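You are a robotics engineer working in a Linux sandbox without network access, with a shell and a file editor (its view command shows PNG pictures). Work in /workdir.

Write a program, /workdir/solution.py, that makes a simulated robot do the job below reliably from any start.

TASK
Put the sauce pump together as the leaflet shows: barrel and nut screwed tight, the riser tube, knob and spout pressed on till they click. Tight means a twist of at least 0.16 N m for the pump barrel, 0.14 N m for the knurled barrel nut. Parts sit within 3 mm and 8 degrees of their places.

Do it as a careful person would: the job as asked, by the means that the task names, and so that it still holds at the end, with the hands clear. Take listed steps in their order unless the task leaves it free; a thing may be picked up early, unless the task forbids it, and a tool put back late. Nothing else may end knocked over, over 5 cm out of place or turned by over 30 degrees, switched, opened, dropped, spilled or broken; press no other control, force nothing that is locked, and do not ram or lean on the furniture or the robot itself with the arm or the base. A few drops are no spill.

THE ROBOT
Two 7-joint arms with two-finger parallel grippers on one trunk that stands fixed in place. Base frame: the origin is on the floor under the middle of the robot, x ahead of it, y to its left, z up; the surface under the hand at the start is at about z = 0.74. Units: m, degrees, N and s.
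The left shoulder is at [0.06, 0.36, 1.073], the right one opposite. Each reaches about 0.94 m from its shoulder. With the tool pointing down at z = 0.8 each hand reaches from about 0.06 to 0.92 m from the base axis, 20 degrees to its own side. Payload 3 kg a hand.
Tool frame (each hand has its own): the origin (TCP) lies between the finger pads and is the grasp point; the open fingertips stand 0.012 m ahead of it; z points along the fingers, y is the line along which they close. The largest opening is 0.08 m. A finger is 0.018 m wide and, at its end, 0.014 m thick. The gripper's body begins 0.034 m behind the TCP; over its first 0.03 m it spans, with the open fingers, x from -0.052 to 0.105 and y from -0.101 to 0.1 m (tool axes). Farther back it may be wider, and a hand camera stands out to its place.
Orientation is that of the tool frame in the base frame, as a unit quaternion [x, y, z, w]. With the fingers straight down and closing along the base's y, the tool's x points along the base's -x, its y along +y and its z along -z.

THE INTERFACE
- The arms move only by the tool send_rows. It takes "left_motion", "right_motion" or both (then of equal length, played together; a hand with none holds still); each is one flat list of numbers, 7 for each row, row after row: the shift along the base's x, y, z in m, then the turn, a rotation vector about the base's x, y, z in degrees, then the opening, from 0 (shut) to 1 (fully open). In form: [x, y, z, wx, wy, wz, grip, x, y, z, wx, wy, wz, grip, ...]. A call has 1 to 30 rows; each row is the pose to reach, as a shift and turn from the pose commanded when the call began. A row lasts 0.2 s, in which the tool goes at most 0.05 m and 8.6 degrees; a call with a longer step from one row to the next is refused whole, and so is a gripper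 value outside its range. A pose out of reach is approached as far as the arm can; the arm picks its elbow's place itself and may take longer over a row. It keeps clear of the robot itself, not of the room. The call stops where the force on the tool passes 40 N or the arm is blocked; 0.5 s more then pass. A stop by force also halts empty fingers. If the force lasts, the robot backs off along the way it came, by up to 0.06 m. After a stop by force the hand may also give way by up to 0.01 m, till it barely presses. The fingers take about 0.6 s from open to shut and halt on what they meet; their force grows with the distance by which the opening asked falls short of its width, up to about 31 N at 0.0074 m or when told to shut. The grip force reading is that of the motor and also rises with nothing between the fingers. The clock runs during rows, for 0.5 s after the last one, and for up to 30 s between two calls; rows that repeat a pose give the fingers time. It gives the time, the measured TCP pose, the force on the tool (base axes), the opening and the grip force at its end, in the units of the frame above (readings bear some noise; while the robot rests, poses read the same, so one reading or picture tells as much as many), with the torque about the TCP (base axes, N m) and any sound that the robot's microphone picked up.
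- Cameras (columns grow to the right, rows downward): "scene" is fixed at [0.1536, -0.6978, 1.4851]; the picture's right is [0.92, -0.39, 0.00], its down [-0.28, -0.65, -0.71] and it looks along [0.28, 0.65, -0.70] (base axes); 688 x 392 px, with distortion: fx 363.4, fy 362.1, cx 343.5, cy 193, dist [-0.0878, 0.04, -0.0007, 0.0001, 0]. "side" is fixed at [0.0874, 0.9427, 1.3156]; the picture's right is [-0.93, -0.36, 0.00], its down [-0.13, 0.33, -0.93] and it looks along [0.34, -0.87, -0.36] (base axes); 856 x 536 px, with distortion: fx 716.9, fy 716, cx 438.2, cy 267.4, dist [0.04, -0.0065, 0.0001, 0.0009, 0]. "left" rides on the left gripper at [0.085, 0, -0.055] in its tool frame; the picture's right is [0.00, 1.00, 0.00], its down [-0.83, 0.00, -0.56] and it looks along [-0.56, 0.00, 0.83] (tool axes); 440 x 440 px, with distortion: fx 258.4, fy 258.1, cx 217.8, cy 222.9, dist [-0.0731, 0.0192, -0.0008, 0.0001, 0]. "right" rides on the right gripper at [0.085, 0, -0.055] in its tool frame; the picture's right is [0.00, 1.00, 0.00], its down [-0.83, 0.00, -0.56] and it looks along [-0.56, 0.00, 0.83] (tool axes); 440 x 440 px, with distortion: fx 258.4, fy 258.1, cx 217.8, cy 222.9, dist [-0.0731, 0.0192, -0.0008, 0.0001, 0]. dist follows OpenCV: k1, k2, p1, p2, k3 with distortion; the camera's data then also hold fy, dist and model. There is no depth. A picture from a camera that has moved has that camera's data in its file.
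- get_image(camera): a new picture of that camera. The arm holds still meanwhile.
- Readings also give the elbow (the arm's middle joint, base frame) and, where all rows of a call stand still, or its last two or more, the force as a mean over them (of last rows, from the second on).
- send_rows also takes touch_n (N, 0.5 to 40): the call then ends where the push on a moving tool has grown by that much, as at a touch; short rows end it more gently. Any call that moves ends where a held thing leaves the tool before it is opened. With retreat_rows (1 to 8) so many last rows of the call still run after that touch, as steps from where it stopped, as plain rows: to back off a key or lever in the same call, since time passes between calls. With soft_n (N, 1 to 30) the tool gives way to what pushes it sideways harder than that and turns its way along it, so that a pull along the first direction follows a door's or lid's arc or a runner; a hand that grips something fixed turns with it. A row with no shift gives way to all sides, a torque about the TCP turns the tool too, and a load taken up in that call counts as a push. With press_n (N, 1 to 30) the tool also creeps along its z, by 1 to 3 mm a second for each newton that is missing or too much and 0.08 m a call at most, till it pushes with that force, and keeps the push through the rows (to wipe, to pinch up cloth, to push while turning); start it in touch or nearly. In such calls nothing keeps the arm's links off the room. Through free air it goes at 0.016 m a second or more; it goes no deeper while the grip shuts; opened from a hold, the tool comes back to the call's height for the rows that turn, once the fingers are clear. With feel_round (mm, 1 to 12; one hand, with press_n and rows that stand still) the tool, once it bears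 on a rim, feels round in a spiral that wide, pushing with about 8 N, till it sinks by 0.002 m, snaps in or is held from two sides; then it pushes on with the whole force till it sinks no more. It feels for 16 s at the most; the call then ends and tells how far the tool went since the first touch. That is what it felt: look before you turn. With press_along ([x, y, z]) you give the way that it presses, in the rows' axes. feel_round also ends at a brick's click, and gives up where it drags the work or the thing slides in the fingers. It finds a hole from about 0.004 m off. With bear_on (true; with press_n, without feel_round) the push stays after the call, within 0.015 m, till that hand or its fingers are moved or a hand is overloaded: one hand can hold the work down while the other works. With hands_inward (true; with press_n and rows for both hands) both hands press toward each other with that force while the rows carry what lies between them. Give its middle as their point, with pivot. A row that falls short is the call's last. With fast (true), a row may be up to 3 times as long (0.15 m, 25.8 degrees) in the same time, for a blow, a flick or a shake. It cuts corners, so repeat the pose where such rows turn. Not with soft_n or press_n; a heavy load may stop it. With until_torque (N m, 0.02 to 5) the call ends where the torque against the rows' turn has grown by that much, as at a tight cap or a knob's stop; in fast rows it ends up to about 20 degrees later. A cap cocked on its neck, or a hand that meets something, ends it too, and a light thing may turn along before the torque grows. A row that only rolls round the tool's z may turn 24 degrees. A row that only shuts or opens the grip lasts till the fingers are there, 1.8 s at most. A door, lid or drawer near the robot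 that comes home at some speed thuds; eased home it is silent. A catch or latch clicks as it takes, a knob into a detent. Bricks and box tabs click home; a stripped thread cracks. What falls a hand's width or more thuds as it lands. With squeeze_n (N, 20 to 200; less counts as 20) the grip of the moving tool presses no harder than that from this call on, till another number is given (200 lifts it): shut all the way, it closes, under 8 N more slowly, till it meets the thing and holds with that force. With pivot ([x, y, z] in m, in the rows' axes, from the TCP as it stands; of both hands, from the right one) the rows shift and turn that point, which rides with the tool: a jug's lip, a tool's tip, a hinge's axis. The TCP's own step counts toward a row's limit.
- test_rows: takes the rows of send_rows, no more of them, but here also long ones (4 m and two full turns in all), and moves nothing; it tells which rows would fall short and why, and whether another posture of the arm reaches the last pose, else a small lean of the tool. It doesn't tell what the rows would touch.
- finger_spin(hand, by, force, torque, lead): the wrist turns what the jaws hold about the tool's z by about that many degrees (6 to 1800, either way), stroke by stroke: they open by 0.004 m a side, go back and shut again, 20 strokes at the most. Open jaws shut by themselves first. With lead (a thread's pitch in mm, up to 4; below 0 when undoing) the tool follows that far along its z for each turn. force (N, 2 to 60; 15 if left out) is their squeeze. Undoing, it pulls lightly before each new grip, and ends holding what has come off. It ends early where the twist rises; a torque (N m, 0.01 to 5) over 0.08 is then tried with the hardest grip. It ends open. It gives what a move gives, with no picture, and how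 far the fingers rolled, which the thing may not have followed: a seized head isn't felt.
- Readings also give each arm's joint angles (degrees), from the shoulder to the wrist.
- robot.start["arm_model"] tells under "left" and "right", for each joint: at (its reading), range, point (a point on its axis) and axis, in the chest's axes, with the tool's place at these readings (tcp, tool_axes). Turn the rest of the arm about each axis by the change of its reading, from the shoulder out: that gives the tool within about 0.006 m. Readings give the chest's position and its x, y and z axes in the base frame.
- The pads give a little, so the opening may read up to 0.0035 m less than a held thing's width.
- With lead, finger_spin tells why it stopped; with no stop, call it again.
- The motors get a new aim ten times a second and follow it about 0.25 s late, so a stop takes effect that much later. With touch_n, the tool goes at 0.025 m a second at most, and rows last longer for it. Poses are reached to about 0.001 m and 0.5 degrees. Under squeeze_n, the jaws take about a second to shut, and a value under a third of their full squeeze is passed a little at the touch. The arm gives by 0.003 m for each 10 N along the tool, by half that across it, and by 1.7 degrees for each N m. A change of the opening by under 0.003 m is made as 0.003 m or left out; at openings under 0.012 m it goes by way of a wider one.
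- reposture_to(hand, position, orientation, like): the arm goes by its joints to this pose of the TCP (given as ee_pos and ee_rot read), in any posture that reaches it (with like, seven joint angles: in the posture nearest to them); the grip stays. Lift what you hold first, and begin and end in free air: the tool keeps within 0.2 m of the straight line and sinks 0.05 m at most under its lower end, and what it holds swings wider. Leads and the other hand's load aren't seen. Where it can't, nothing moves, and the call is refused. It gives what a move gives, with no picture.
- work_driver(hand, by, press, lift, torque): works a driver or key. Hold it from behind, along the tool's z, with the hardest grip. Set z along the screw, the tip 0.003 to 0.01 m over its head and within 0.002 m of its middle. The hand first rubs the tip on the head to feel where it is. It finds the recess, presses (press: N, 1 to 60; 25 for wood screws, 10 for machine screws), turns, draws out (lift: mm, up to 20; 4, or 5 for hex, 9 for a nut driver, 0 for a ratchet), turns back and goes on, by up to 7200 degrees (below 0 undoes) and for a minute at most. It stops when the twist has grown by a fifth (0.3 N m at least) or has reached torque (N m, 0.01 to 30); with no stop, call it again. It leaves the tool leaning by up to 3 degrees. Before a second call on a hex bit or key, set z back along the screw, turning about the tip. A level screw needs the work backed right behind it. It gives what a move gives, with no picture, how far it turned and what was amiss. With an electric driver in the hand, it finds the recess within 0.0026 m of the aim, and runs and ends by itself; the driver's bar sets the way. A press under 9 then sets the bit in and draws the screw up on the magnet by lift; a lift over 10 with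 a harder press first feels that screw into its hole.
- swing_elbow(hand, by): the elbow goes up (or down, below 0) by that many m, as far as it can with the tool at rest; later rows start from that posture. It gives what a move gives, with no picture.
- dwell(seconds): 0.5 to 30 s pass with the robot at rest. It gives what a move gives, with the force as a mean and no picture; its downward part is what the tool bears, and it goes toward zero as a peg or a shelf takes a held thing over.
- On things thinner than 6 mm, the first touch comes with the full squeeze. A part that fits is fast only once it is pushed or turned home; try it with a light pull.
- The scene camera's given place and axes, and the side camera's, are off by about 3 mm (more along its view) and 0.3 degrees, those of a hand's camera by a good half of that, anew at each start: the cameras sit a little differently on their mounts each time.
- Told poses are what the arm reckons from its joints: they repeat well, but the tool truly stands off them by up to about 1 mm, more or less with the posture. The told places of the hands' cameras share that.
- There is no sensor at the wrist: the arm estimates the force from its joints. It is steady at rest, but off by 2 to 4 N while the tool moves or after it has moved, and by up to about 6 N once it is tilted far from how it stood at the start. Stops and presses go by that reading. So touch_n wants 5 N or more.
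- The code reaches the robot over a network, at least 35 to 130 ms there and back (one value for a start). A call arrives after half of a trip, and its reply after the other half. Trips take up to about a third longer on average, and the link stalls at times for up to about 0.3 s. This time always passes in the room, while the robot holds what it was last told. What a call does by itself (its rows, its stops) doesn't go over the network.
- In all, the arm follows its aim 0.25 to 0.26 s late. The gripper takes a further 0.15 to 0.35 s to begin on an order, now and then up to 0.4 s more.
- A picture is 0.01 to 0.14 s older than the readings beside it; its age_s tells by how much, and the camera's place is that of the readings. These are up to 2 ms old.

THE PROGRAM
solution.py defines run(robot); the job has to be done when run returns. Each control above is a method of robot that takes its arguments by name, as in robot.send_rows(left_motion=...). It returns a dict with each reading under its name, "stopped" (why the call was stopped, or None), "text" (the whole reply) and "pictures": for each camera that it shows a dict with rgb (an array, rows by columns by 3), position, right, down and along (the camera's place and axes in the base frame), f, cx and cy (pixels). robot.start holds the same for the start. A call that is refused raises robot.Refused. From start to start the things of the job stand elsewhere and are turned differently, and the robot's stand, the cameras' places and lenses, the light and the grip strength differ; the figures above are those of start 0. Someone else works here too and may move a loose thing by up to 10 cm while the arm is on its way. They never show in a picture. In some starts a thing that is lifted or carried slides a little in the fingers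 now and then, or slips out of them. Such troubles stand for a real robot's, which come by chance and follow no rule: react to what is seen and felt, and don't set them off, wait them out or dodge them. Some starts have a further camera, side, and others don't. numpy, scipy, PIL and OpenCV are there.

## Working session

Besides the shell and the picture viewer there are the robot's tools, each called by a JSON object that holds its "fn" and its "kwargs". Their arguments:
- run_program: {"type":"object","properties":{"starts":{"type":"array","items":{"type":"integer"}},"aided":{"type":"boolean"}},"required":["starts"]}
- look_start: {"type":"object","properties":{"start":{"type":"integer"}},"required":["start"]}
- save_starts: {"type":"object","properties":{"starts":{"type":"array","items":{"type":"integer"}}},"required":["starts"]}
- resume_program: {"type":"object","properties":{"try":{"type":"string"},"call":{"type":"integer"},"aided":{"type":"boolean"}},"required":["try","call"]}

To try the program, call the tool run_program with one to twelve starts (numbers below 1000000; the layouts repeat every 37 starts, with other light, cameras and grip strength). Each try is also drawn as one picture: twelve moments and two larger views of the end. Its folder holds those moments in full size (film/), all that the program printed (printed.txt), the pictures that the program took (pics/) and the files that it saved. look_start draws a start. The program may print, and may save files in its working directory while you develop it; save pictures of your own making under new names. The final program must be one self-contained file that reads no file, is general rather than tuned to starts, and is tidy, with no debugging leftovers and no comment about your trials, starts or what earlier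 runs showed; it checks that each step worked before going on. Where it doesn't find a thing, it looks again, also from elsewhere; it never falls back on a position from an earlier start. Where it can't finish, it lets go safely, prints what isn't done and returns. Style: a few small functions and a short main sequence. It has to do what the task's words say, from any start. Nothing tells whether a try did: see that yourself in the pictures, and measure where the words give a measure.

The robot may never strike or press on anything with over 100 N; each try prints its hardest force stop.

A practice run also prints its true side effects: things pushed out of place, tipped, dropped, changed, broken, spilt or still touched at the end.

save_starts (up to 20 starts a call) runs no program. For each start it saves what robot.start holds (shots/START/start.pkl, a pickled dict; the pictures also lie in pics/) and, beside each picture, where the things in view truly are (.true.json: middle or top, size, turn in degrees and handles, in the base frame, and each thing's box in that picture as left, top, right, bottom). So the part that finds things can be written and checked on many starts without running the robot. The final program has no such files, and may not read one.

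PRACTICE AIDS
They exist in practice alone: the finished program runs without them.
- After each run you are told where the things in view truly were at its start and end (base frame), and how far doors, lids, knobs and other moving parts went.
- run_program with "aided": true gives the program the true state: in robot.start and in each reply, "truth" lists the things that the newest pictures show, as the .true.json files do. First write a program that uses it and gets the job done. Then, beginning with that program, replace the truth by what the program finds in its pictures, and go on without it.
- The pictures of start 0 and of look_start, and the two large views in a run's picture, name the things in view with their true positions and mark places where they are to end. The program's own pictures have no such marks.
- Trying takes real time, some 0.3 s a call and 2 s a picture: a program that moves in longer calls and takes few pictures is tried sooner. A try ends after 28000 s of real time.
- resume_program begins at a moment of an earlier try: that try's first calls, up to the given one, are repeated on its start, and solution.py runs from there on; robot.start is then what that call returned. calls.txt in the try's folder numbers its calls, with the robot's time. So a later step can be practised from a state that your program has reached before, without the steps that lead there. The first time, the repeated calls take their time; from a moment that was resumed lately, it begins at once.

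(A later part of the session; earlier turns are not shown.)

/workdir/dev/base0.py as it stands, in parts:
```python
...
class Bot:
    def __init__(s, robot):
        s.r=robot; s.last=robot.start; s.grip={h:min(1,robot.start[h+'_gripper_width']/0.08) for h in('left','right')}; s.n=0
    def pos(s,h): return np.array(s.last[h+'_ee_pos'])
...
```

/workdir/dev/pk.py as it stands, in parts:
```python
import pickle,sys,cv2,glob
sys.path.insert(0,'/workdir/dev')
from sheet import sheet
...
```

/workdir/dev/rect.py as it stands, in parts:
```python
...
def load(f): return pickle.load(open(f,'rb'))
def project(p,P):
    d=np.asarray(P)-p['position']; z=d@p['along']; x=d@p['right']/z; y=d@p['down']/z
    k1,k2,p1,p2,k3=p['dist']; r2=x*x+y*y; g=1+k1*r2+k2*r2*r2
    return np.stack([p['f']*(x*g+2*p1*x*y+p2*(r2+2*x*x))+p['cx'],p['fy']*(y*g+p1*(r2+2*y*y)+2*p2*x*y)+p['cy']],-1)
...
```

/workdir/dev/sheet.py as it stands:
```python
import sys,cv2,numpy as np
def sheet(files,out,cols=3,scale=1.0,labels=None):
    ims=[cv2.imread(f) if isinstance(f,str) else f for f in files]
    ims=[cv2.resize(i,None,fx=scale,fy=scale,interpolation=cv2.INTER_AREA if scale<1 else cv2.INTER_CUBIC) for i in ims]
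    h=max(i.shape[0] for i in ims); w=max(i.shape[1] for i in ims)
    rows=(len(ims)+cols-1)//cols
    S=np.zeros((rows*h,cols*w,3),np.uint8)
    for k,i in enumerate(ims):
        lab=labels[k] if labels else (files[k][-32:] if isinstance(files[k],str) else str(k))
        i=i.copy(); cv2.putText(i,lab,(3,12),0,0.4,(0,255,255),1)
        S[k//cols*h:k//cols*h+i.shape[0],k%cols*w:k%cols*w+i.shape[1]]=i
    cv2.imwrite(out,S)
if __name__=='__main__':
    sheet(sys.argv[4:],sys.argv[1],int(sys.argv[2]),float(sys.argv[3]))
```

View /tmp/a.png

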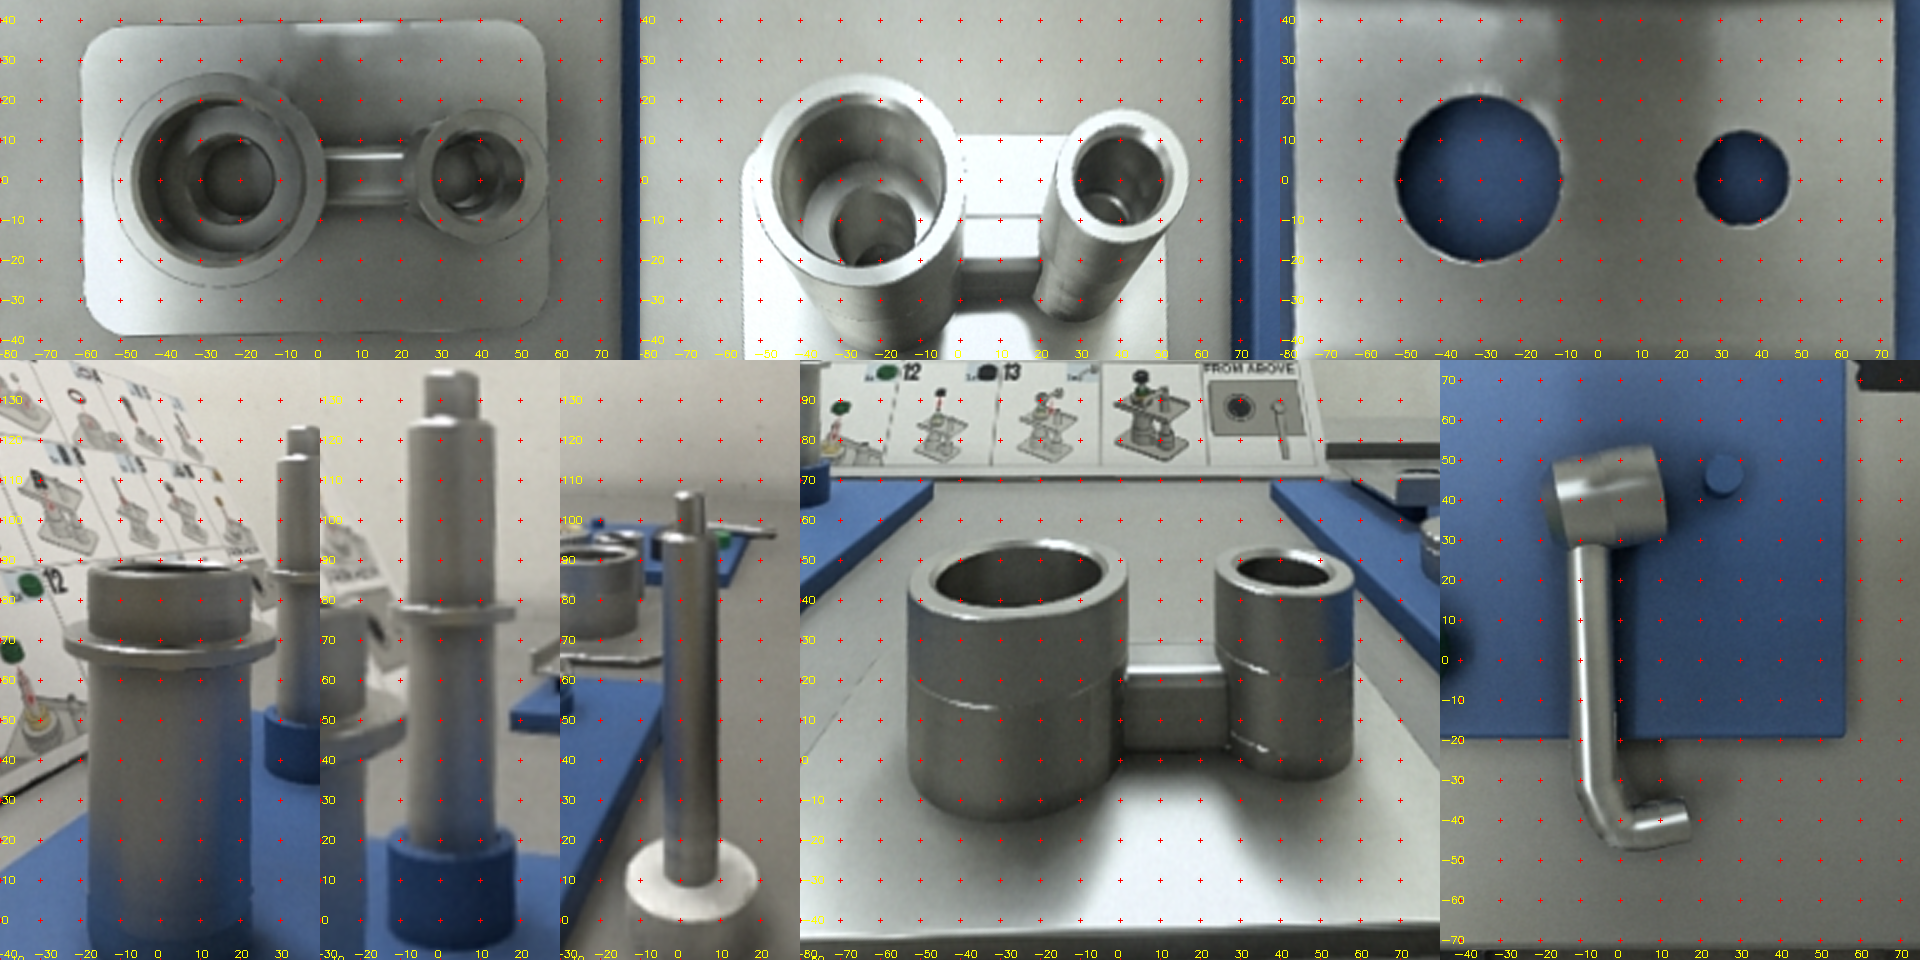

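```bash
mkdir -p /workdir/src; cd /workdir; cat > src/00_head.py <<'E'
"""Assembles the sauce pump in the order of its leaflet.

Every part has a solid model. The hand cameras find a part by fitting the model's
edges to their pictures; the same models serve to choose grasps that touch nothing else.
Poses are 4 x 4 matrices in the base frame, in metres.
"""
import itertools

import cv2
import numpy as np
from scipy.spatial import cKDTree
from scipy.spatial.transform import Rotation

MM = 0.001
TABLE_Z = 0.74
BOARD_Z = TABLE_Z + 13 * MM
HANDS = ("left", "right")


class Trouble(Exception):
    """A step could not be done."""


# ---------------------------------------------------------------- poses

def shift(x=0.0, y=0.0, z=0.0):
    pose = np.eye(4)
    pose[:3, 3] = x, y, z
    return pose


def turn(x=0.0, y=0.0, z=0.0):
    """The turn by a rotation vector in degrees."""
    pose = np.eye(4)
    pose[:3, :3] = cv2.Rodrigues(np.radians([x, y, z]))[0]
    return pose


def inverse(pose):
    return np.linalg.inv(pose)


def carry(pose, points):
    return np.asarray(points) @ pose[:3, :3].T + pose[:3, 3]


def rotation_vector(pose):
    return Rotation.from_matrix(pose[:3, :3]).as_rotvec(degrees=True)


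def unit(v):
    return v / (np.linalg.norm(v, axis=-1, keepdims=True) + 1e-12)


def angle(a, b):
    return np.degrees(np.arccos(np.clip(unit(np.asarray(a, float)) @ unit(np.asarray(b, float)), -1, 1)))


def swing(a, b):
    """The shortest turn that takes direction a to direction b."""
    axis = np.cross(a, b)
    if np.linalg.norm(axis) < 1e-9:
        axis = np.cross(a, [0.6, 0.8, 0.01])
    return turn(*unit(axis) * angle(a, b))


def about(point, motion):
    """The motion, taken about the point instead of the origin."""
    return shift(*point) @ motion @ shift(*-np.asarray(point))


def heading(pose):
    return np.degrees(np.arctan2(pose[1, 0], pose[0, 0]))


UP = np.array([0.0, 0.0, 1.0])
DOWN = turn(y=180)

E
cat > src/10_solids.py <<'E'

# ---------------------------------------------------------------- solids

def circle(radius, z, centre=(0, 0), spacing=2 * MM):
    """Points and tangents of a level circle."""
    a = np.linspace(0, 2 * np.pi, max(10, int(2 * np.pi * radius / spacing)), endpoint=False)
    c, s = np.cos(a), np.sin(a)
    return np.c_[centre[0] + radius * c, centre[1] + radius * s, z + 0 * a, -s, c, 0 * a]


def segment(a, b, spacing=2 * MM):
    """Points and tangents of a straight edge."""
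    a, b = np.asarray(a, float), np.asarray(b, float)
    count = max(1, int(np.linalg.norm(b - a) / spacing))
    share = (np.arange(count)[:, None] + 0.5) / count
    return np.c_[a + share * (b - a), np.tile(unit(b - a), (count, 1))]


def carry_edges(pose, edges):
    return np.c_[carry(pose, edges[:, :3]), edges[:, 3:] @ pose[:3, :3].T]


def within_planes(start, way, low, high):
    """The stretch of each ray that lies between two planes."""
    way = np.where(abs(way) < 1e-9, 1e-9, way)
    a, b = (low - start) / way, (high - start) / way
    return np.minimum(a, b), np.maximum(a, b)


def within_cylinder(start, way, radius):
    """The stretch of each ray that lies in an upright, endless cylinder."""
    a = (way ** 2).sum(1) + 1e-12
    middle = -(start * way).sum(1) / a
    half = np.sqrt(np.maximum(middle ** 2 - ((start ** 2).sum(1) - radius ** 2) / a, 0))
    return middle - half, middle + half


class Solid:
    """A box or cylinder with upright holes, in its own frame. Subclasses take millimetres."""
    frame, holes, radius = np.eye(4), (), None

    def hides(self, start, way, reach):
        """Which rays pass through the material."""
        inset = 0.25 * MM
        near, far = within_planes(start, way, self.low + inset, self.high - inset)
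        near, far = np.maximum(near.max(1), 0), np.minimum(far.min(1), reach)
        if self.radius:
            enter, leave = within_cylinder(start[:, :2], way[:, :2], self.radius - inset)
            near, far = np.maximum(near, enter), np.minimum(far, leave)
        length = far - near
        for x, y, r in self.holes:
            enter, leave = within_cylinder(start[:, :2] - (x, y), way[:, :2], r + inset)
            length = length - np.maximum(np.minimum(far, leave) - np.maximum(near, enter), 0)
        return length > 1e-5

    def distance(self, points):
        """Distance from the surface, below zero inside; holes count as filled."""
        gap = np.maximum(self.low - points, points - self.high)
        if self.radius:
            gap = np.stack([np.hypot(points[..., 0], points[..., 1]) - self.radius, gap[..., 2]], -1)
        return np.linalg.norm(np.maximum(gap, 0), axis=-1) + np.minimum(gap.max(-1), 0)

    def outline(self, eye):
        return self.edges


class Box(Solid):
    def __init__(self, low, high, holes=(), corner=0, spacing=2, drawn=True):
        self.low, self.high, self.holes = np.array(low) * MM, np.array(high) * MM, np.array(holes) * MM
        edges = [np.zeros((0, 6))]
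        for axis, i, j in itertools.product(range(2 if corner else 3), range(2), range(2)) if drawn else ():
            a = np.where(np.roll([0, i, j], axis), self.high, self.low)
            b = np.where(np.roll([1, i, j], axis), self.high, self.low)
            edges.append(segment(a + np.eye(3)[axis] * corner * MM, b - np.eye(3)[axis] * corner * MM, spacing * MM))
        edges += [circle(r, z, (x, y)) for x, y, r in self.holes for z in (self.low[2], self.high[2])]
        self.edges = np.vstack(edges)


class Tube(Solid):
    """A cylinder or cone from z0 to z1; rims tells which of its ends show as edges."""

    def __init__(self, radius, z0, z1, bore=0, top=None, y=0, rims=(0, 1)):
        self.radii, self.ends = np.array([radius, top or radius]) * MM, np.array([z0, z1]) * MM
        self.radius, self.frame = self.radii.min(), shift(y=y * MM)
        self.low, self.high = np.r_[-self.radii.max(), -self.radii.max(), z0 * MM], np.r_[self.radii.max(), self.radii.max(), z1 * MM]
        self.holes = [(0, 0, bore * MM)] if bore else ()
        self.edges = np.vstack([np.zeros((0, 6))] + [circle(r, self.ends[i]) for i in rims for r in (self.radii[i], bore * MM) if r])

    def outline(self, eye):
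        (r0, r1), (z0, z1) = self.radii, self.ends
        ratio = (r0 + (r1 - r0) * (eye[2] - z0) / (z1 - z0)) / (np.hypot(eye[0], eye[1]) + 1e-9)
        if abs(ratio) >= 1:
            return self.edges
        sides = np.arctan2(eye[1], eye[0]) + np.arccos(ratio) * np.array([1, -1])
        return np.vstack([self.edges] + [segment((r0 * np.cos(a), r0 * np.sin(a), z0), (r1 * np.cos(a), r1 * np.sin(a), z1))
                                         for a in sides])


def pipe(a, b, radius, rims=()):
    """A rod between two points."""
    a, b = np.array(a, float), np.array(b, float)
    tube = Tube(radius, 0, np.linalg.norm(b - a), rims=rims)
    tube.frame = shift(*a * MM) @ swing(UP, b - a)
    return tube


class Ball(Tube):
    def __init__(self, radius):
        super().__init__(radius, 0, 2 * radius)

    def hides(self, start, way, reach):
        offset = start - UP * self.radius
        nearest = np.clip(-(offset * way).sum(1), 0, reach)
        return np.linalg.norm(offset + nearest[:, None] * way, axis=1) < self.radius - 0.25 * MM

    def outline(self, eye):
        offset = eye - UP * self.radius
        ratio = self.radius / np.linalg.norm(offset)
        rim = circle(self.radius * np.sqrt(1 - ratio ** 2), self.radius * ratio, spacing=MM)
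        return carry_edges(shift(z=self.radius) @ swing(UP, offset), rim)


class Coil(Tube):
    def __init__(self, radius, wire, height, turns):
        super().__init__(radius, 0, height)
        self.wire, middle = wire * MM, (radius - wire) * MM
        a = np.linspace(0, 2 * np.pi * turns, int(30 * turns))
        self.path = np.c_[middle * np.cos(a), middle * np.sin(a), np.linspace(wire, height - wire, len(a)) * MM]
        self.tangents = unit(np.gradient(self.path, axis=0))

    def hides(self, start, way, reach):
        return np.zeros(len(start), bool)

    def outline(self, eye):
        aside = self.wire * unit(np.cross(self.tangents, eye - self.path))
        return np.vstack([np.c_[self.path + aside, self.tangents], np.c_[self.path - aside, self.tangents]])


def hidden(points, eye, bodies):
    """Which points the bodies, as (solids, pose) pairs, hide from the eye."""
    reach = np.linalg.norm(eye - points, axis=1)
    way, covered = (eye - points) / reach[:, None], np.zeros(len(points), bool)
    for solids, pose in bodies:
        for solid in solids:
            back = inverse(pose @ solid.frame)
            covered |= solid.hides(carry(back, points), way @ back[:3, :3].T, reach)
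    return covered


def visible_edges(solids, pose, eye, others=()):
    """Points and tangents of the edges that the eye sees, in the base frame."""
    frames = [pose @ solid.frame for solid in solids]
    edges = np.vstack([carry_edges(frame, solid.outline(carry(inverse(frame), eye))) for solid, frame in zip(solids, frames)])
    return edges[~hidden(edges[:, :3], eye, [(solids, pose), *others])]

E
cat > src/30_vision.py <<'E'

# ---------------------------------------------------------------- seeing

def edge_points(image):
    """Sub-pixel places, normals and strengths of a colour picture's edges."""
    smooth = cv2.GaussianBlur(np.sqrt(image + 20) * 22, (0, 0), 0.8)
    gx, gy = (cv2.Scharr(smooth, cv2.CV_32F, dx, 1 - dx) / 32 for dx in (1, 0))
    a, b = (gx * gx - gy * gy).mean(2), 2 * (gx * gy).mean(2)
    strength, direction = np.sqrt(np.hypot(a, b)), np.arctan2(b, a) / 2
    nx, ny = np.cos(direction), np.sin(direction)
    v, u = np.indices(strength.shape, np.float32)
    ahead, behind = (cv2.remap(strength, u + s * nx, v + s * ny, cv2.INTER_CUBIC) for s in (1, -1))
    floor = max(1.2, 3 * np.percentile(strength, 35))
    peak = (strength > floor) & (strength >= ahead) & (strength > behind)
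    offset = (ahead - behind)[peak] / (2 * (2 * strength - ahead - behind)[peak])
    normals = np.c_[nx[peak], ny[peak]]
    return np.c_[u[peak], v[peak]] + offset[:, None] * normals, normals, np.minimum(strength[peak] / (2 * floor), 1)


def doubled(normals):
    """Directions with twice the angle, so that opposite ones are alike."""
    return np.stack([normals[..., 0] ** 2 - normals[..., 1] ** 2, 2 * normals[..., 0] * normals[..., 1]], -1)


class Picture:
    """An undistorted picture with its edges. mount is the shared correction of the camera's told place."""
    TWIST = 3.0

    def __init__(self, data, mount, blockers=()):
        self.focal, self.centre = data["f"], np.array([data["cx"], data["cy"]])
        lens = np.array([[data["f"], 0, data["cx"]], [0, data.get("fy", data["f"]), data["cy"]], [0, 0, 1]])
        ideal = np.array([[data["f"], 0, data["cx"]], [0, data["f"], data["cy"]], [0, 0, 1]])
        self.size = np.array(data["rgb"].shape[1::-1])
        maps = cv2.initUndistortRectifyMap(lens, np.array(data.get("dist", np.zeros(5)), float), None, ideal, tuple(self.size), cv2.CV_32FC1)
        self.image = cv2.remap(data["rgb"].astype(np.float32), *maps, cv2.INTER_CUBIC, borderMode=cv2.BORDER_REPLICATE).clip(0, 255)
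        self.told = shift(*data["position"])
        self.told[:3, :3] = Rotation.from_matrix(np.c_[data["right"], data["down"], data["along"]]).as_matrix()
        self.mount, self.blockers = mount, list(blockers)
        self.points, self.normals, self.strengths = edge_points(self.image)
        self.tree = cKDTree(np.c_[self.points, self.TWIST * doubled(self.normals)])

    @property
    def pose(self):
        return self.told @ self.mount

    def project(self, points):
        local = carry(inverse(self.pose), points)
        return self.focal * local[..., :2] / np.maximum(local[..., 2:], 1e-3) + self.centre

    def shows(self, pixels, margin=3):
        return ((pixels > margin) & (pixels < self.size - 1 - margin)).all(-1)

    def rays(self, pixels):
        return unit(np.c_[(pixels - self.centre) / self.focal, np.ones(len(pixels))] @ self.pose[:3, :3].T)

    def draw(self, edges):
        """Pixels and picture normals of edges."""
        pixels = self.project(edges[..., :3])
        along = unit(self.project(edges[..., :3] + 1e-4 * edges[..., 3:]) - pixels)
        return pixels, along[..., ::-1] * (1, -1)

    def edges_of(self, solids, pose, others=()):
        edges = visible_edges(solids, pose, self.pose[:3, 3], [*self.blockers, *others])
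        return edges[self.shows(self.project(edges[:, :3]))]

    def match(self, edges, reach):
        """For each model edge: its normal, how far along it the nearest like edge lies, and a weight."""
        pixels, normals = self.draw(edges)
        _, nearest = self.tree.query(np.c_[pixels, self.TWIST * doubled(normals)])
        offset = self.points[nearest] - pixels
        across = (offset * normals).sum(1)
        aside = np.maximum(np.sqrt(np.maximum((offset ** 2).sum(1) - across ** 2, 0)) - 1, 0)
        skew = 1 - (self.normals[nearest] * normals).sum(1) ** 2
        weight = self.strengths[nearest] * np.exp(-(across ** 2 + aside ** 2) / (2 * reach ** 2) - skew / 0.1)
        return normals, across, weight

    def slopes(self, points, normals):
        """Pixels along the normal for each metre that a point moves."""
        local = carry(inverse(self.pose), points)
        depth = local[:, 2:]
        return self.focal / depth * np.c_[normals, -(normals * local[:, :2]).sum(1, keepdims=True) / depth] @ self.pose[:3, :3].T


def nudge(step):
    return shift(*step[:3]) @ turn(*np.degrees(step[3:]))


def leeway(sideways, up, tilt, spin):
    """How far a pose may be off, from millimetres and degrees."""
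    return np.r_[np.array([sideways, sideways, up]) * MM, np.radians([tilt, tilt, spin])]


def fit(solids, guess, pictures, slack, others=(), reaches=(4, 4, 3, 2, 2, 1.5, 1, 1, 0.7, 0.7)):
    """Moves a model till its edges lie on those of the pictures; gives the pose and the share of edges that do."""
    middle = carry(guess, middle_of(solids))
    pose, total = guess, np.zeros(6)
    for index, reach in enumerate(reaches):
        if index % 3 == 0:
            own = [carry_edges(inverse(pose), picture.edges_of(solids, pose, others)) for picture in pictures]
        stiffness, pull = np.diag(slack ** -2), -total / slack ** 2
        for picture, edges in zip(pictures, own):
            edges = carry_edges(pose, edges)
            normals, across, weight = picture.match(edges, reach)
            slope = picture.slopes(edges[:, :3], normals)
            rows = np.c_[slope, np.cross(edges[:, :3] - middle - total[:3], slope)]
            stiffness, pull = stiffness + 0.3 * (rows.T * weight) @ rows, pull + 0.3 * (rows.T * weight) @ across
        step = np.linalg.solve(stiffness, pull)
        pose, total = about(middle + total[:3], nudge(step)) @ pose, total + step
    return pose, agreement(solids, pose, pictures, others)


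def agreement(solids, pose, pictures, others=()):
    weights = np.concatenate([picture.match(picture.edges_of(solids, pose, others), 0.8)[2] for picture in pictures])
    return weights.sum() / (len(weights) + 10)


def middle_of(solids):
    corners = np.vstack([carry(solid.frame, [solid.low, solid.high]) for solid in solids])
    return (corners.min(0) + corners.max(0)) / 2

E
cat > dev/dims.py <<'E'
"""joint fit of poses, camera mounts, and shape parameters"""
import pickle,sys,glob
import numpy as np
exec(open('/workdir/src/00_head.py').read()+open('/workdir/src/10_solids.py').read()+open('/workdir/src/30_vision.py').read())
sys.path.insert(0,'/workdir/dev')
from sheet import sheet
def overlay(pic,bodies,s=3,crop=None,pad=12,color=True):
    im=cv2.resize(cv2.cvtColor(pic.image.astype(np.uint8),cv2.COLOR_RGB2BGR),None,fx=s,fy=s,interpolation=cv2.INTER_CUBIC)
    allp=[]
    for k,(sol,pose) in enumerate(bodies):
        e=pic.edges_of(sol,pose,[b for j,b in enumerate(bodies) if j!=k])
        if not len(e): continue
        px,n=pic.draw(e); w=pic.match(e,0.8)[2]
        if crop is None or k in crop: allp.append(px)
        for p,ww in zip(px,w):
            cv2.circle(im,tuple(np.round(((p+0.5)*s-0.5)*4).astype(int)),4,(0,255,0) if ww>0.4 else (0,0,255),-1,cv2.LINE_AA,2)
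    if crop is not None and allp:
        a=np.vstack(allp); lo=np.maximum(a.min(0)-pad,0); hi=a.max(0)+pad
        im=im[int(lo[1]*s):int(hi[1]*s),int(lo[0]*s):int(hi[0]*s)]
    return im
def fitbox(im,w,h):
    k=min(w/im.shape[1],h/im.shape[0]); return cv2.resize(im,None,fx=k,fy=k,interpolation=cv2.INTER_AREA)
def joint(items,P,free,mounts,reaches=(3,3,2,2,1.5,1.5,1,1,0.8,0.8,0.7,0.7),mslack=leeway(2,2,0.2,0.2),pslack=2.0):
    """items: list of dict(make=f(P)->solids, pose, pics, slack)"""
    P=dict(P); P0=dict(P); mk=list(mounts); n=6*len(items)+6*len(mk)+len(free)
    tot=np.zeros(n); sl=np.concatenate([it['slack'] for it in items]+[mslack]*len(mk)+[np.full(len(free),pslack)])
    for reach in reaches:
        H=np.diag(sl**-2); g=-tot/sl**2
        for i,it in enumerate(items):
            sol=it['make'](P); pose=it['pose']; mid=carry(pose,middle_of(sol)); it['mid']=mid
            var=[]
            for k in free:
                s2=it['make']({**P,k:P[k]+1e-4}); var.append(s2)
            for pic in it['pics']:
                eye=pic.pose[:3,3]
                al=lambda so: np.vstack([carry_edges(pose@s.frame,s.outline(carry(inverse(pose@s.frame),eye))) for s in so])
                e=al(sol); others=[(o['make'](P),o['pose']) for o in items if o is not it and o.get('run')==it.get('run') and any(q is pic for q in o['pics'])]
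                keep=~hidden(e[:,:3],eye,[(sol,pose)]+pic.blockers+others)&pic.shows(pic.project(e[:,:3]))
                if not keep.any(): continue
                nn,ac,w=pic.match(e[keep],reach); slp=pic.slopes(e[keep,:3],nn)
                J=np.zeros((keep.sum(),n)); J[:,6*i:6*i+6]=np.c_[slp,np.cross(e[keep,:3]-mid,slp)]
                m=[j for j,q in enumerate(mk) if mounts[q] is pic.mount]
                if m:
                    R=pic.pose[:3,:3]; o=6*len(items)+6*m[0]
                    J[:,o:o+6]=-np.c_[slp@R,np.cross(e[keep,:3]-eye,slp)@R]
                for j,s2 in enumerate(var):
                    e2=al(s2)
                    if e2.shape==e.shape: J[:,n-len(free)+j]=((e2-e)[keep,:3]*slp).sum(1)/1e-4
                H+=0.3*(J.T*w)@J; g+=0.3*(J.T*w)@ac
        st=np.linalg.solve(H,g); tot+=st
        for i,it in enumerate(items): it['pose']=about(it['mid'],nudge(st[6*i:6*i+6]))@it['pose']
        for j,q in enumerate(mk): o=6*len(items)+6*j; mounts[q][:]=mounts[q]@nudge(st[o:o+6])
        for j,k in enumerate(free): P[k]+=st[n-len(free)+j]
    sd=np.sqrt(np.diag(np.linalg.inv(H)))
    print(' '.join(f'{k}={P[k]:.2f}({sd[n-len(free)+j]:.2f})' for j,k in enumerate(free)))
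    for q in mk: print(q,np.round(mounts[q][:3,3]*1000,2),np.round(rotation_vector(mounts[q]),2))
    return P
FING=lambda w:[Box((-11,w/2-1,-40),(11,w/2+26,13),drawn=False),Box((-11,-w/2-26,-40),(11,-w/2+1,13),drawn=False),Box((-32,-102,-100),(32,102,-33),drawn=False),Box((-13,w/2,-40),(13,w/2+40,-10),drawn=False),Box((-13,-w/2-40,-40),(13,-w/2,-10),drawn=False)]
def loadpic(f,mounts,key=None):
    d=pickle.load(open(f,'rb')); r=d['read']
    tools={}
    for h in HANDS:
        T=shift(*r[h+'_ee_pos']); T[:3,:3]=Rotation.from_quat(r[h+'_ee_rot']).as_matrix(); tools[h]=T
    h=min(HANDS,key=lambda h:np.linalg.norm(carry(tools[h],[0.085,0,-0.055])-d['position']))
    m=mounts.setdefault((key,h),np.eye(4))
    p=Picture(d,m,[(FING(r[h+'_gripper_width']*1000),tools[h])]); p.hand=h; p.tools=tools; p.name=f.split('/')[-1]; p.truth=d.get('truth'); p.read=r
    return p
E
cat > dev/shapes0.py <<'E'
P=dict(pt=6,by=25,sy=-41,bR=26.5,br=21.5,sR=17,sr=12,bf=26,bb=11.5,sf=26,sb=8.5,bh=48,brw=8,brh=24,
 lw=51,ll=75,lt=2,lh=14,lby=31,lsy=-35,lbr=21,lsr=11.7,
 baR=20,bar=17,bfR=26,bf0=69,bf1=72,bah=89,batR=20,
 rR=11,rr=5,rfR=16,rf0=75,rf1=78,rs=124,rtR=7,rh=137,
 pR=16.5,ph=12,prR=7,ps=96,ptR=3.5,pH=108,
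 nR=24.5,nr=7.5,nh=18,cR=15,cr=7.5,ch=12,kR=19,kh1=17,ktR=13,kh=24,seR=20,ser=16,seh=6,
 hR=12,hr=7,hh=25,htR=9,hH=28,tR=5.5,z0=20,x1=73,z1=26.5,x2=83,z2=21,x3=84,z3=6, wire=1.2,turns=8,spR=16,sph=55)
S=dict(
block=lambda P:[Box((-50,-75,0),(50,75,P['pt']),corner=12),Tube(P['bR'],P['bf'],P['bh'],P['br'],y=P['by'],rims=(1,)),Tube(P['bR'],P['pt'],P['bf'],P['bb'],y=P['by']),
   Tube(P['sR'],P['sf'],P['bh'],P['sr'],y=P['sy'],rims=(1,)),Tube(P['sR'],P['pt'],P['sf'],P['sb'],y=P['sy']),Box((-P['brw'],-25,P['pt']),(P['brw'],0,P['brh']))],
lid=lambda P:[Box((-P['lw']+P['lt'],-P['ll'],0),(P['lw']-P['lt'],P['ll'],P['lt']),[(0,P['lby'],P['lbr']),(0,P['lsy'],P['lsr'])]),Box((-P['lw'],-P['ll'],0),(-P['lw']+P['lt'],P['ll'],P['lh'])),Box((P['lw']-P['lt'],-P['ll'],0),(P['lw'],P['ll'],P['lh']))],
barrel=lambda P:[Tube(P['baR'],0,P['bf0'],P['bar'],rims=(0,)),Tube(P['bfR'],P['bf0'],P['bf1'],P['bar']),Tube(P['batR'],P['bf1'],P['bah'],P['bar'])],
riser=lambda P:[Tube(P['rR'],0,P['rf0']),Tube(P['rfR'],P['rf0'],P['rf1']),Tube(P['rR'],P['rf1'],P['rs']),Tube(P['rtR'],P['rs'],P['rh'],P['rr'])],
plunger=lambda P:[Tube(P['pR'],0,P['ph']),Tube(P['prR'],P['ph'],P['ps']),Tube(P['ptR'],P['ps'],P['pH'])],
nut=lambda P:[Tube(P['nR'],0,P['nh'],P['nr'])],
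collar=lambda P:[Tube(P['cR'],0,P['ch'],P['cr'])],
knob=lambda P:[Tube(P['kR'],0,P['kh1']),Tube(P['kR'],P['kh1'],P['kh'],top=P['ktR'],rims=(1,))],
seal=lambda P:[Tube(P['seR'],0,P['seh'],P['ser'])],
spout=lambda P:[Tube(P['hR'],0,P['hh'],P['hr'],rims=(0,)),Tube(P['hR'],P['hh'],P['hH'],top=P['htR']),pipe((-11,0,P['z0']),(-P['x1'],0,P['z1']),P['tR']),pipe((-P['x1'],0,P['z1']),(-P['x2'],0,P['z2']),P['tR']),pipe((-P['x2'],0,P['z2']),(-P['x3'],0,P['z3']),P['tR'],rims=(1,))],
spring=lambda P:[Coil(P['spR'],P['wire'],P['sph'],P['turns'])],
big=lambda P:[Ball(11)],small=lambda P:[Ball(8)])
E
cat > dev/d1.py <<'E'
exec(open('/workdir/dev/dims.py').read()); exec(open('/workdir/dev/shapes0.py').read())
M={}; pics=[loadpic(f,M) for f in sorted(glob.glob('/workdir/runs/006_start0/*.pkl'))]
A=lambda x,y,z,yaw=0: shift(x,y,z)@turn(z=yaw)
sp=shift(0.422+0.043,-0.422-0.012,0.765); a=unit(np.array([0.99,0.13,0.1])); z=unit(np.array([-0.13,0.99,0])); sp[:3,:3]=np.c_[a,np.cross(z,a),z]
poses=[('block',A(0.467,-0.165,0.74,1)),('lid',A(0.655,-0.375,0.765)),('barrel',A(0.655,0.125,0.753)),('riser',A(0.655,0.015,0.753)),('plunger',A(0.372,0.082,0.74)),('nut',A(0.545,-0.31,0.753)),('collar',A(0.564,-0.378,0.753)),('collar',A(0.424,-0.362,0.753)),('knob',A(0.45,-0.31,0.753)),('seal',A(0.445,0.133,0.761)),('big',A(0.44,0.065,0.76)),('small',A(0.44,-0.005,0.759)),('spout',sp)]
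items=[]
for n,T in poses:
    mid=carry(T,middle_of(S[n](P)))
    ps=[p for p in pics if p.shows(p.project(mid[None]))[0] and np.linalg.norm(p.pose[:3,3]-mid)<0.27]
    items.append(dict(name=n,make=S[n],pose=T,pics=ps,slack=leeway(1,0.2,0.1,1) if n!='spout' else leeway(5,5,10,10)))
joint(items,P,[],M)
P=joint(items,P,[k for k in P if k not in('turns','wire','spR','sph')],M,reaches=(2,2,1.5,1.5,1,1,0.8,0.8,0.7,0.7))
pickle.dump((P,M,[(i['name'],i['pose']) for i in items]),open('/tmp/d1.pkl','wb'))
ims=[];labs=[]
bodies=[(i['make'](P),i['pose']) for i in items]
for k,it in enumerate(items):
    print(it['name'],np.round(it['pose'][:3,3],4),round(agreement(it['make'](P),it['pose'],it['pics']),2))
    for p in sorted(it['pics'],key=lambda p:np.linalg.norm(p.pose[:3,3]-it['mid']))[:3 if it['name'] in('block','spout') else 2 if it['name'] in ('barrel','riser','plunger','knob') else 1]:
        ims.append(fitbox(overlay(p,bodies,4,[k]),380,330)); labs.append(it['name']+p.name)
sheet(ims[:20] if 0 else ims,'/tmp/a.png',5,1,labs)
E
time python3 dev/d1.py
```

```text
(None, 'left') [ 1.56 -0.2   0.49] [-0.08  0.12  0.01]
(None, 'right') [ 0.54  0.51 -0.8 ] [-0.02 -0.1  -0.  ]
pt=5.38(0.15) by=24.26(0.16) sy=-42.12(0.17) bR=26.81(0.08) br=22.08(0.10) sR=16.94(0.08) sr=12.75(0.14) bf=28.68(0.33) bb=12.68(0.15) sf=26.88(0.77) sb=9.86(0.35) bh=48.00(0.15) brw=8.81(0.22) brh=23.28(0.32) lw=50.64(0.07) ll=74.94(0.09) lt=2.53(0.08) lh=13.56(0.12) lby=29.17(0.15) lsy=-37.04(0.20) lbr=20.76(0.09) lsr=11.74(0.13) baR=19.85(0.13) bar=16.75(0.10) bfR=25.84(0.10) bf0=69.94(0.29) bf1=73.01(0.24) bah=88.92(0.25) batR=19.99(0.11) rR=10.85(0.10) rr=4.63(0.25) rfR=15.90(0.14) rf0=75.72(0.50) rf1=79.60(0.38) rs=124.85(0.63) rtR=6.74(0.22) rh=136.75(0.73) pR=16.38(0.11) ph=12.43(0.27) prR=6.87(0.09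) ps=96.14(0.34) ptR=3.93(0.40) pH=107.23(0.50) nR=24.91(0.07) nr=7.39(0.11) nh=18.04(0.18) cR=14.84(0.04) cr=7.47(0.08) ch=11.79(0.14) kR=18.85(0.07) kh1=17.83(0.23) ktR=12.99(0.11) kh=23.98(0.23) seR=20.22(0.08) ser=17.36(0.09) seh=5.23(0.20) hR=11.85(0.11) hr=7.87(0.37) hh=24.06(0.26) htR=7.99(0.19) hH=27.96(0.23) tR=5.58(0.07) z0=20.09(0.26) x1=72.59(0.98) z1=28.83(0.66) x2=84.11(0.39) z2=21.67(1.04) x3=84.54(0.33) z3=6.72(0.78)
(None, 'left') [ 2.41  0.65 -0.1 ] [0.08 0.   0.07]
(None, 'right') [ 0.42  0.68 -0.83] [-0.02 -0.04  0.02]
block [ 0.4682 -0.1635  0.7401] 0.6
lid [ 0.6563 -0.3735  0.7653] 0.71
barrel [0.6539 0.1274 0.7536] 0.55
riser [0.6539 0.017  0.7532] 0.55
plunger [0.3716 0.0832 0.7402] 0.65
nut [ 0.5462 -0.3086  0.753 ] 0.58
collar [ 0.5651 -0.3766  0.7535] 0.76
collar [ 0.4252 -0.3607  0.7535] 0.74
knob [ 0.4512 -0.3086  0.7536] 0.77
seal [0.445  0.1342 0.7609] 0.64
big [0.4398 0.0668 0.7598] 0.44
small [ 0.4404 -0.0024  0.7588] 0.42
spout [ 0.465  -0.4309  0.7656] 0.57
real	0m18.104s
user	0m32.569s
sys	0m0.305s
```

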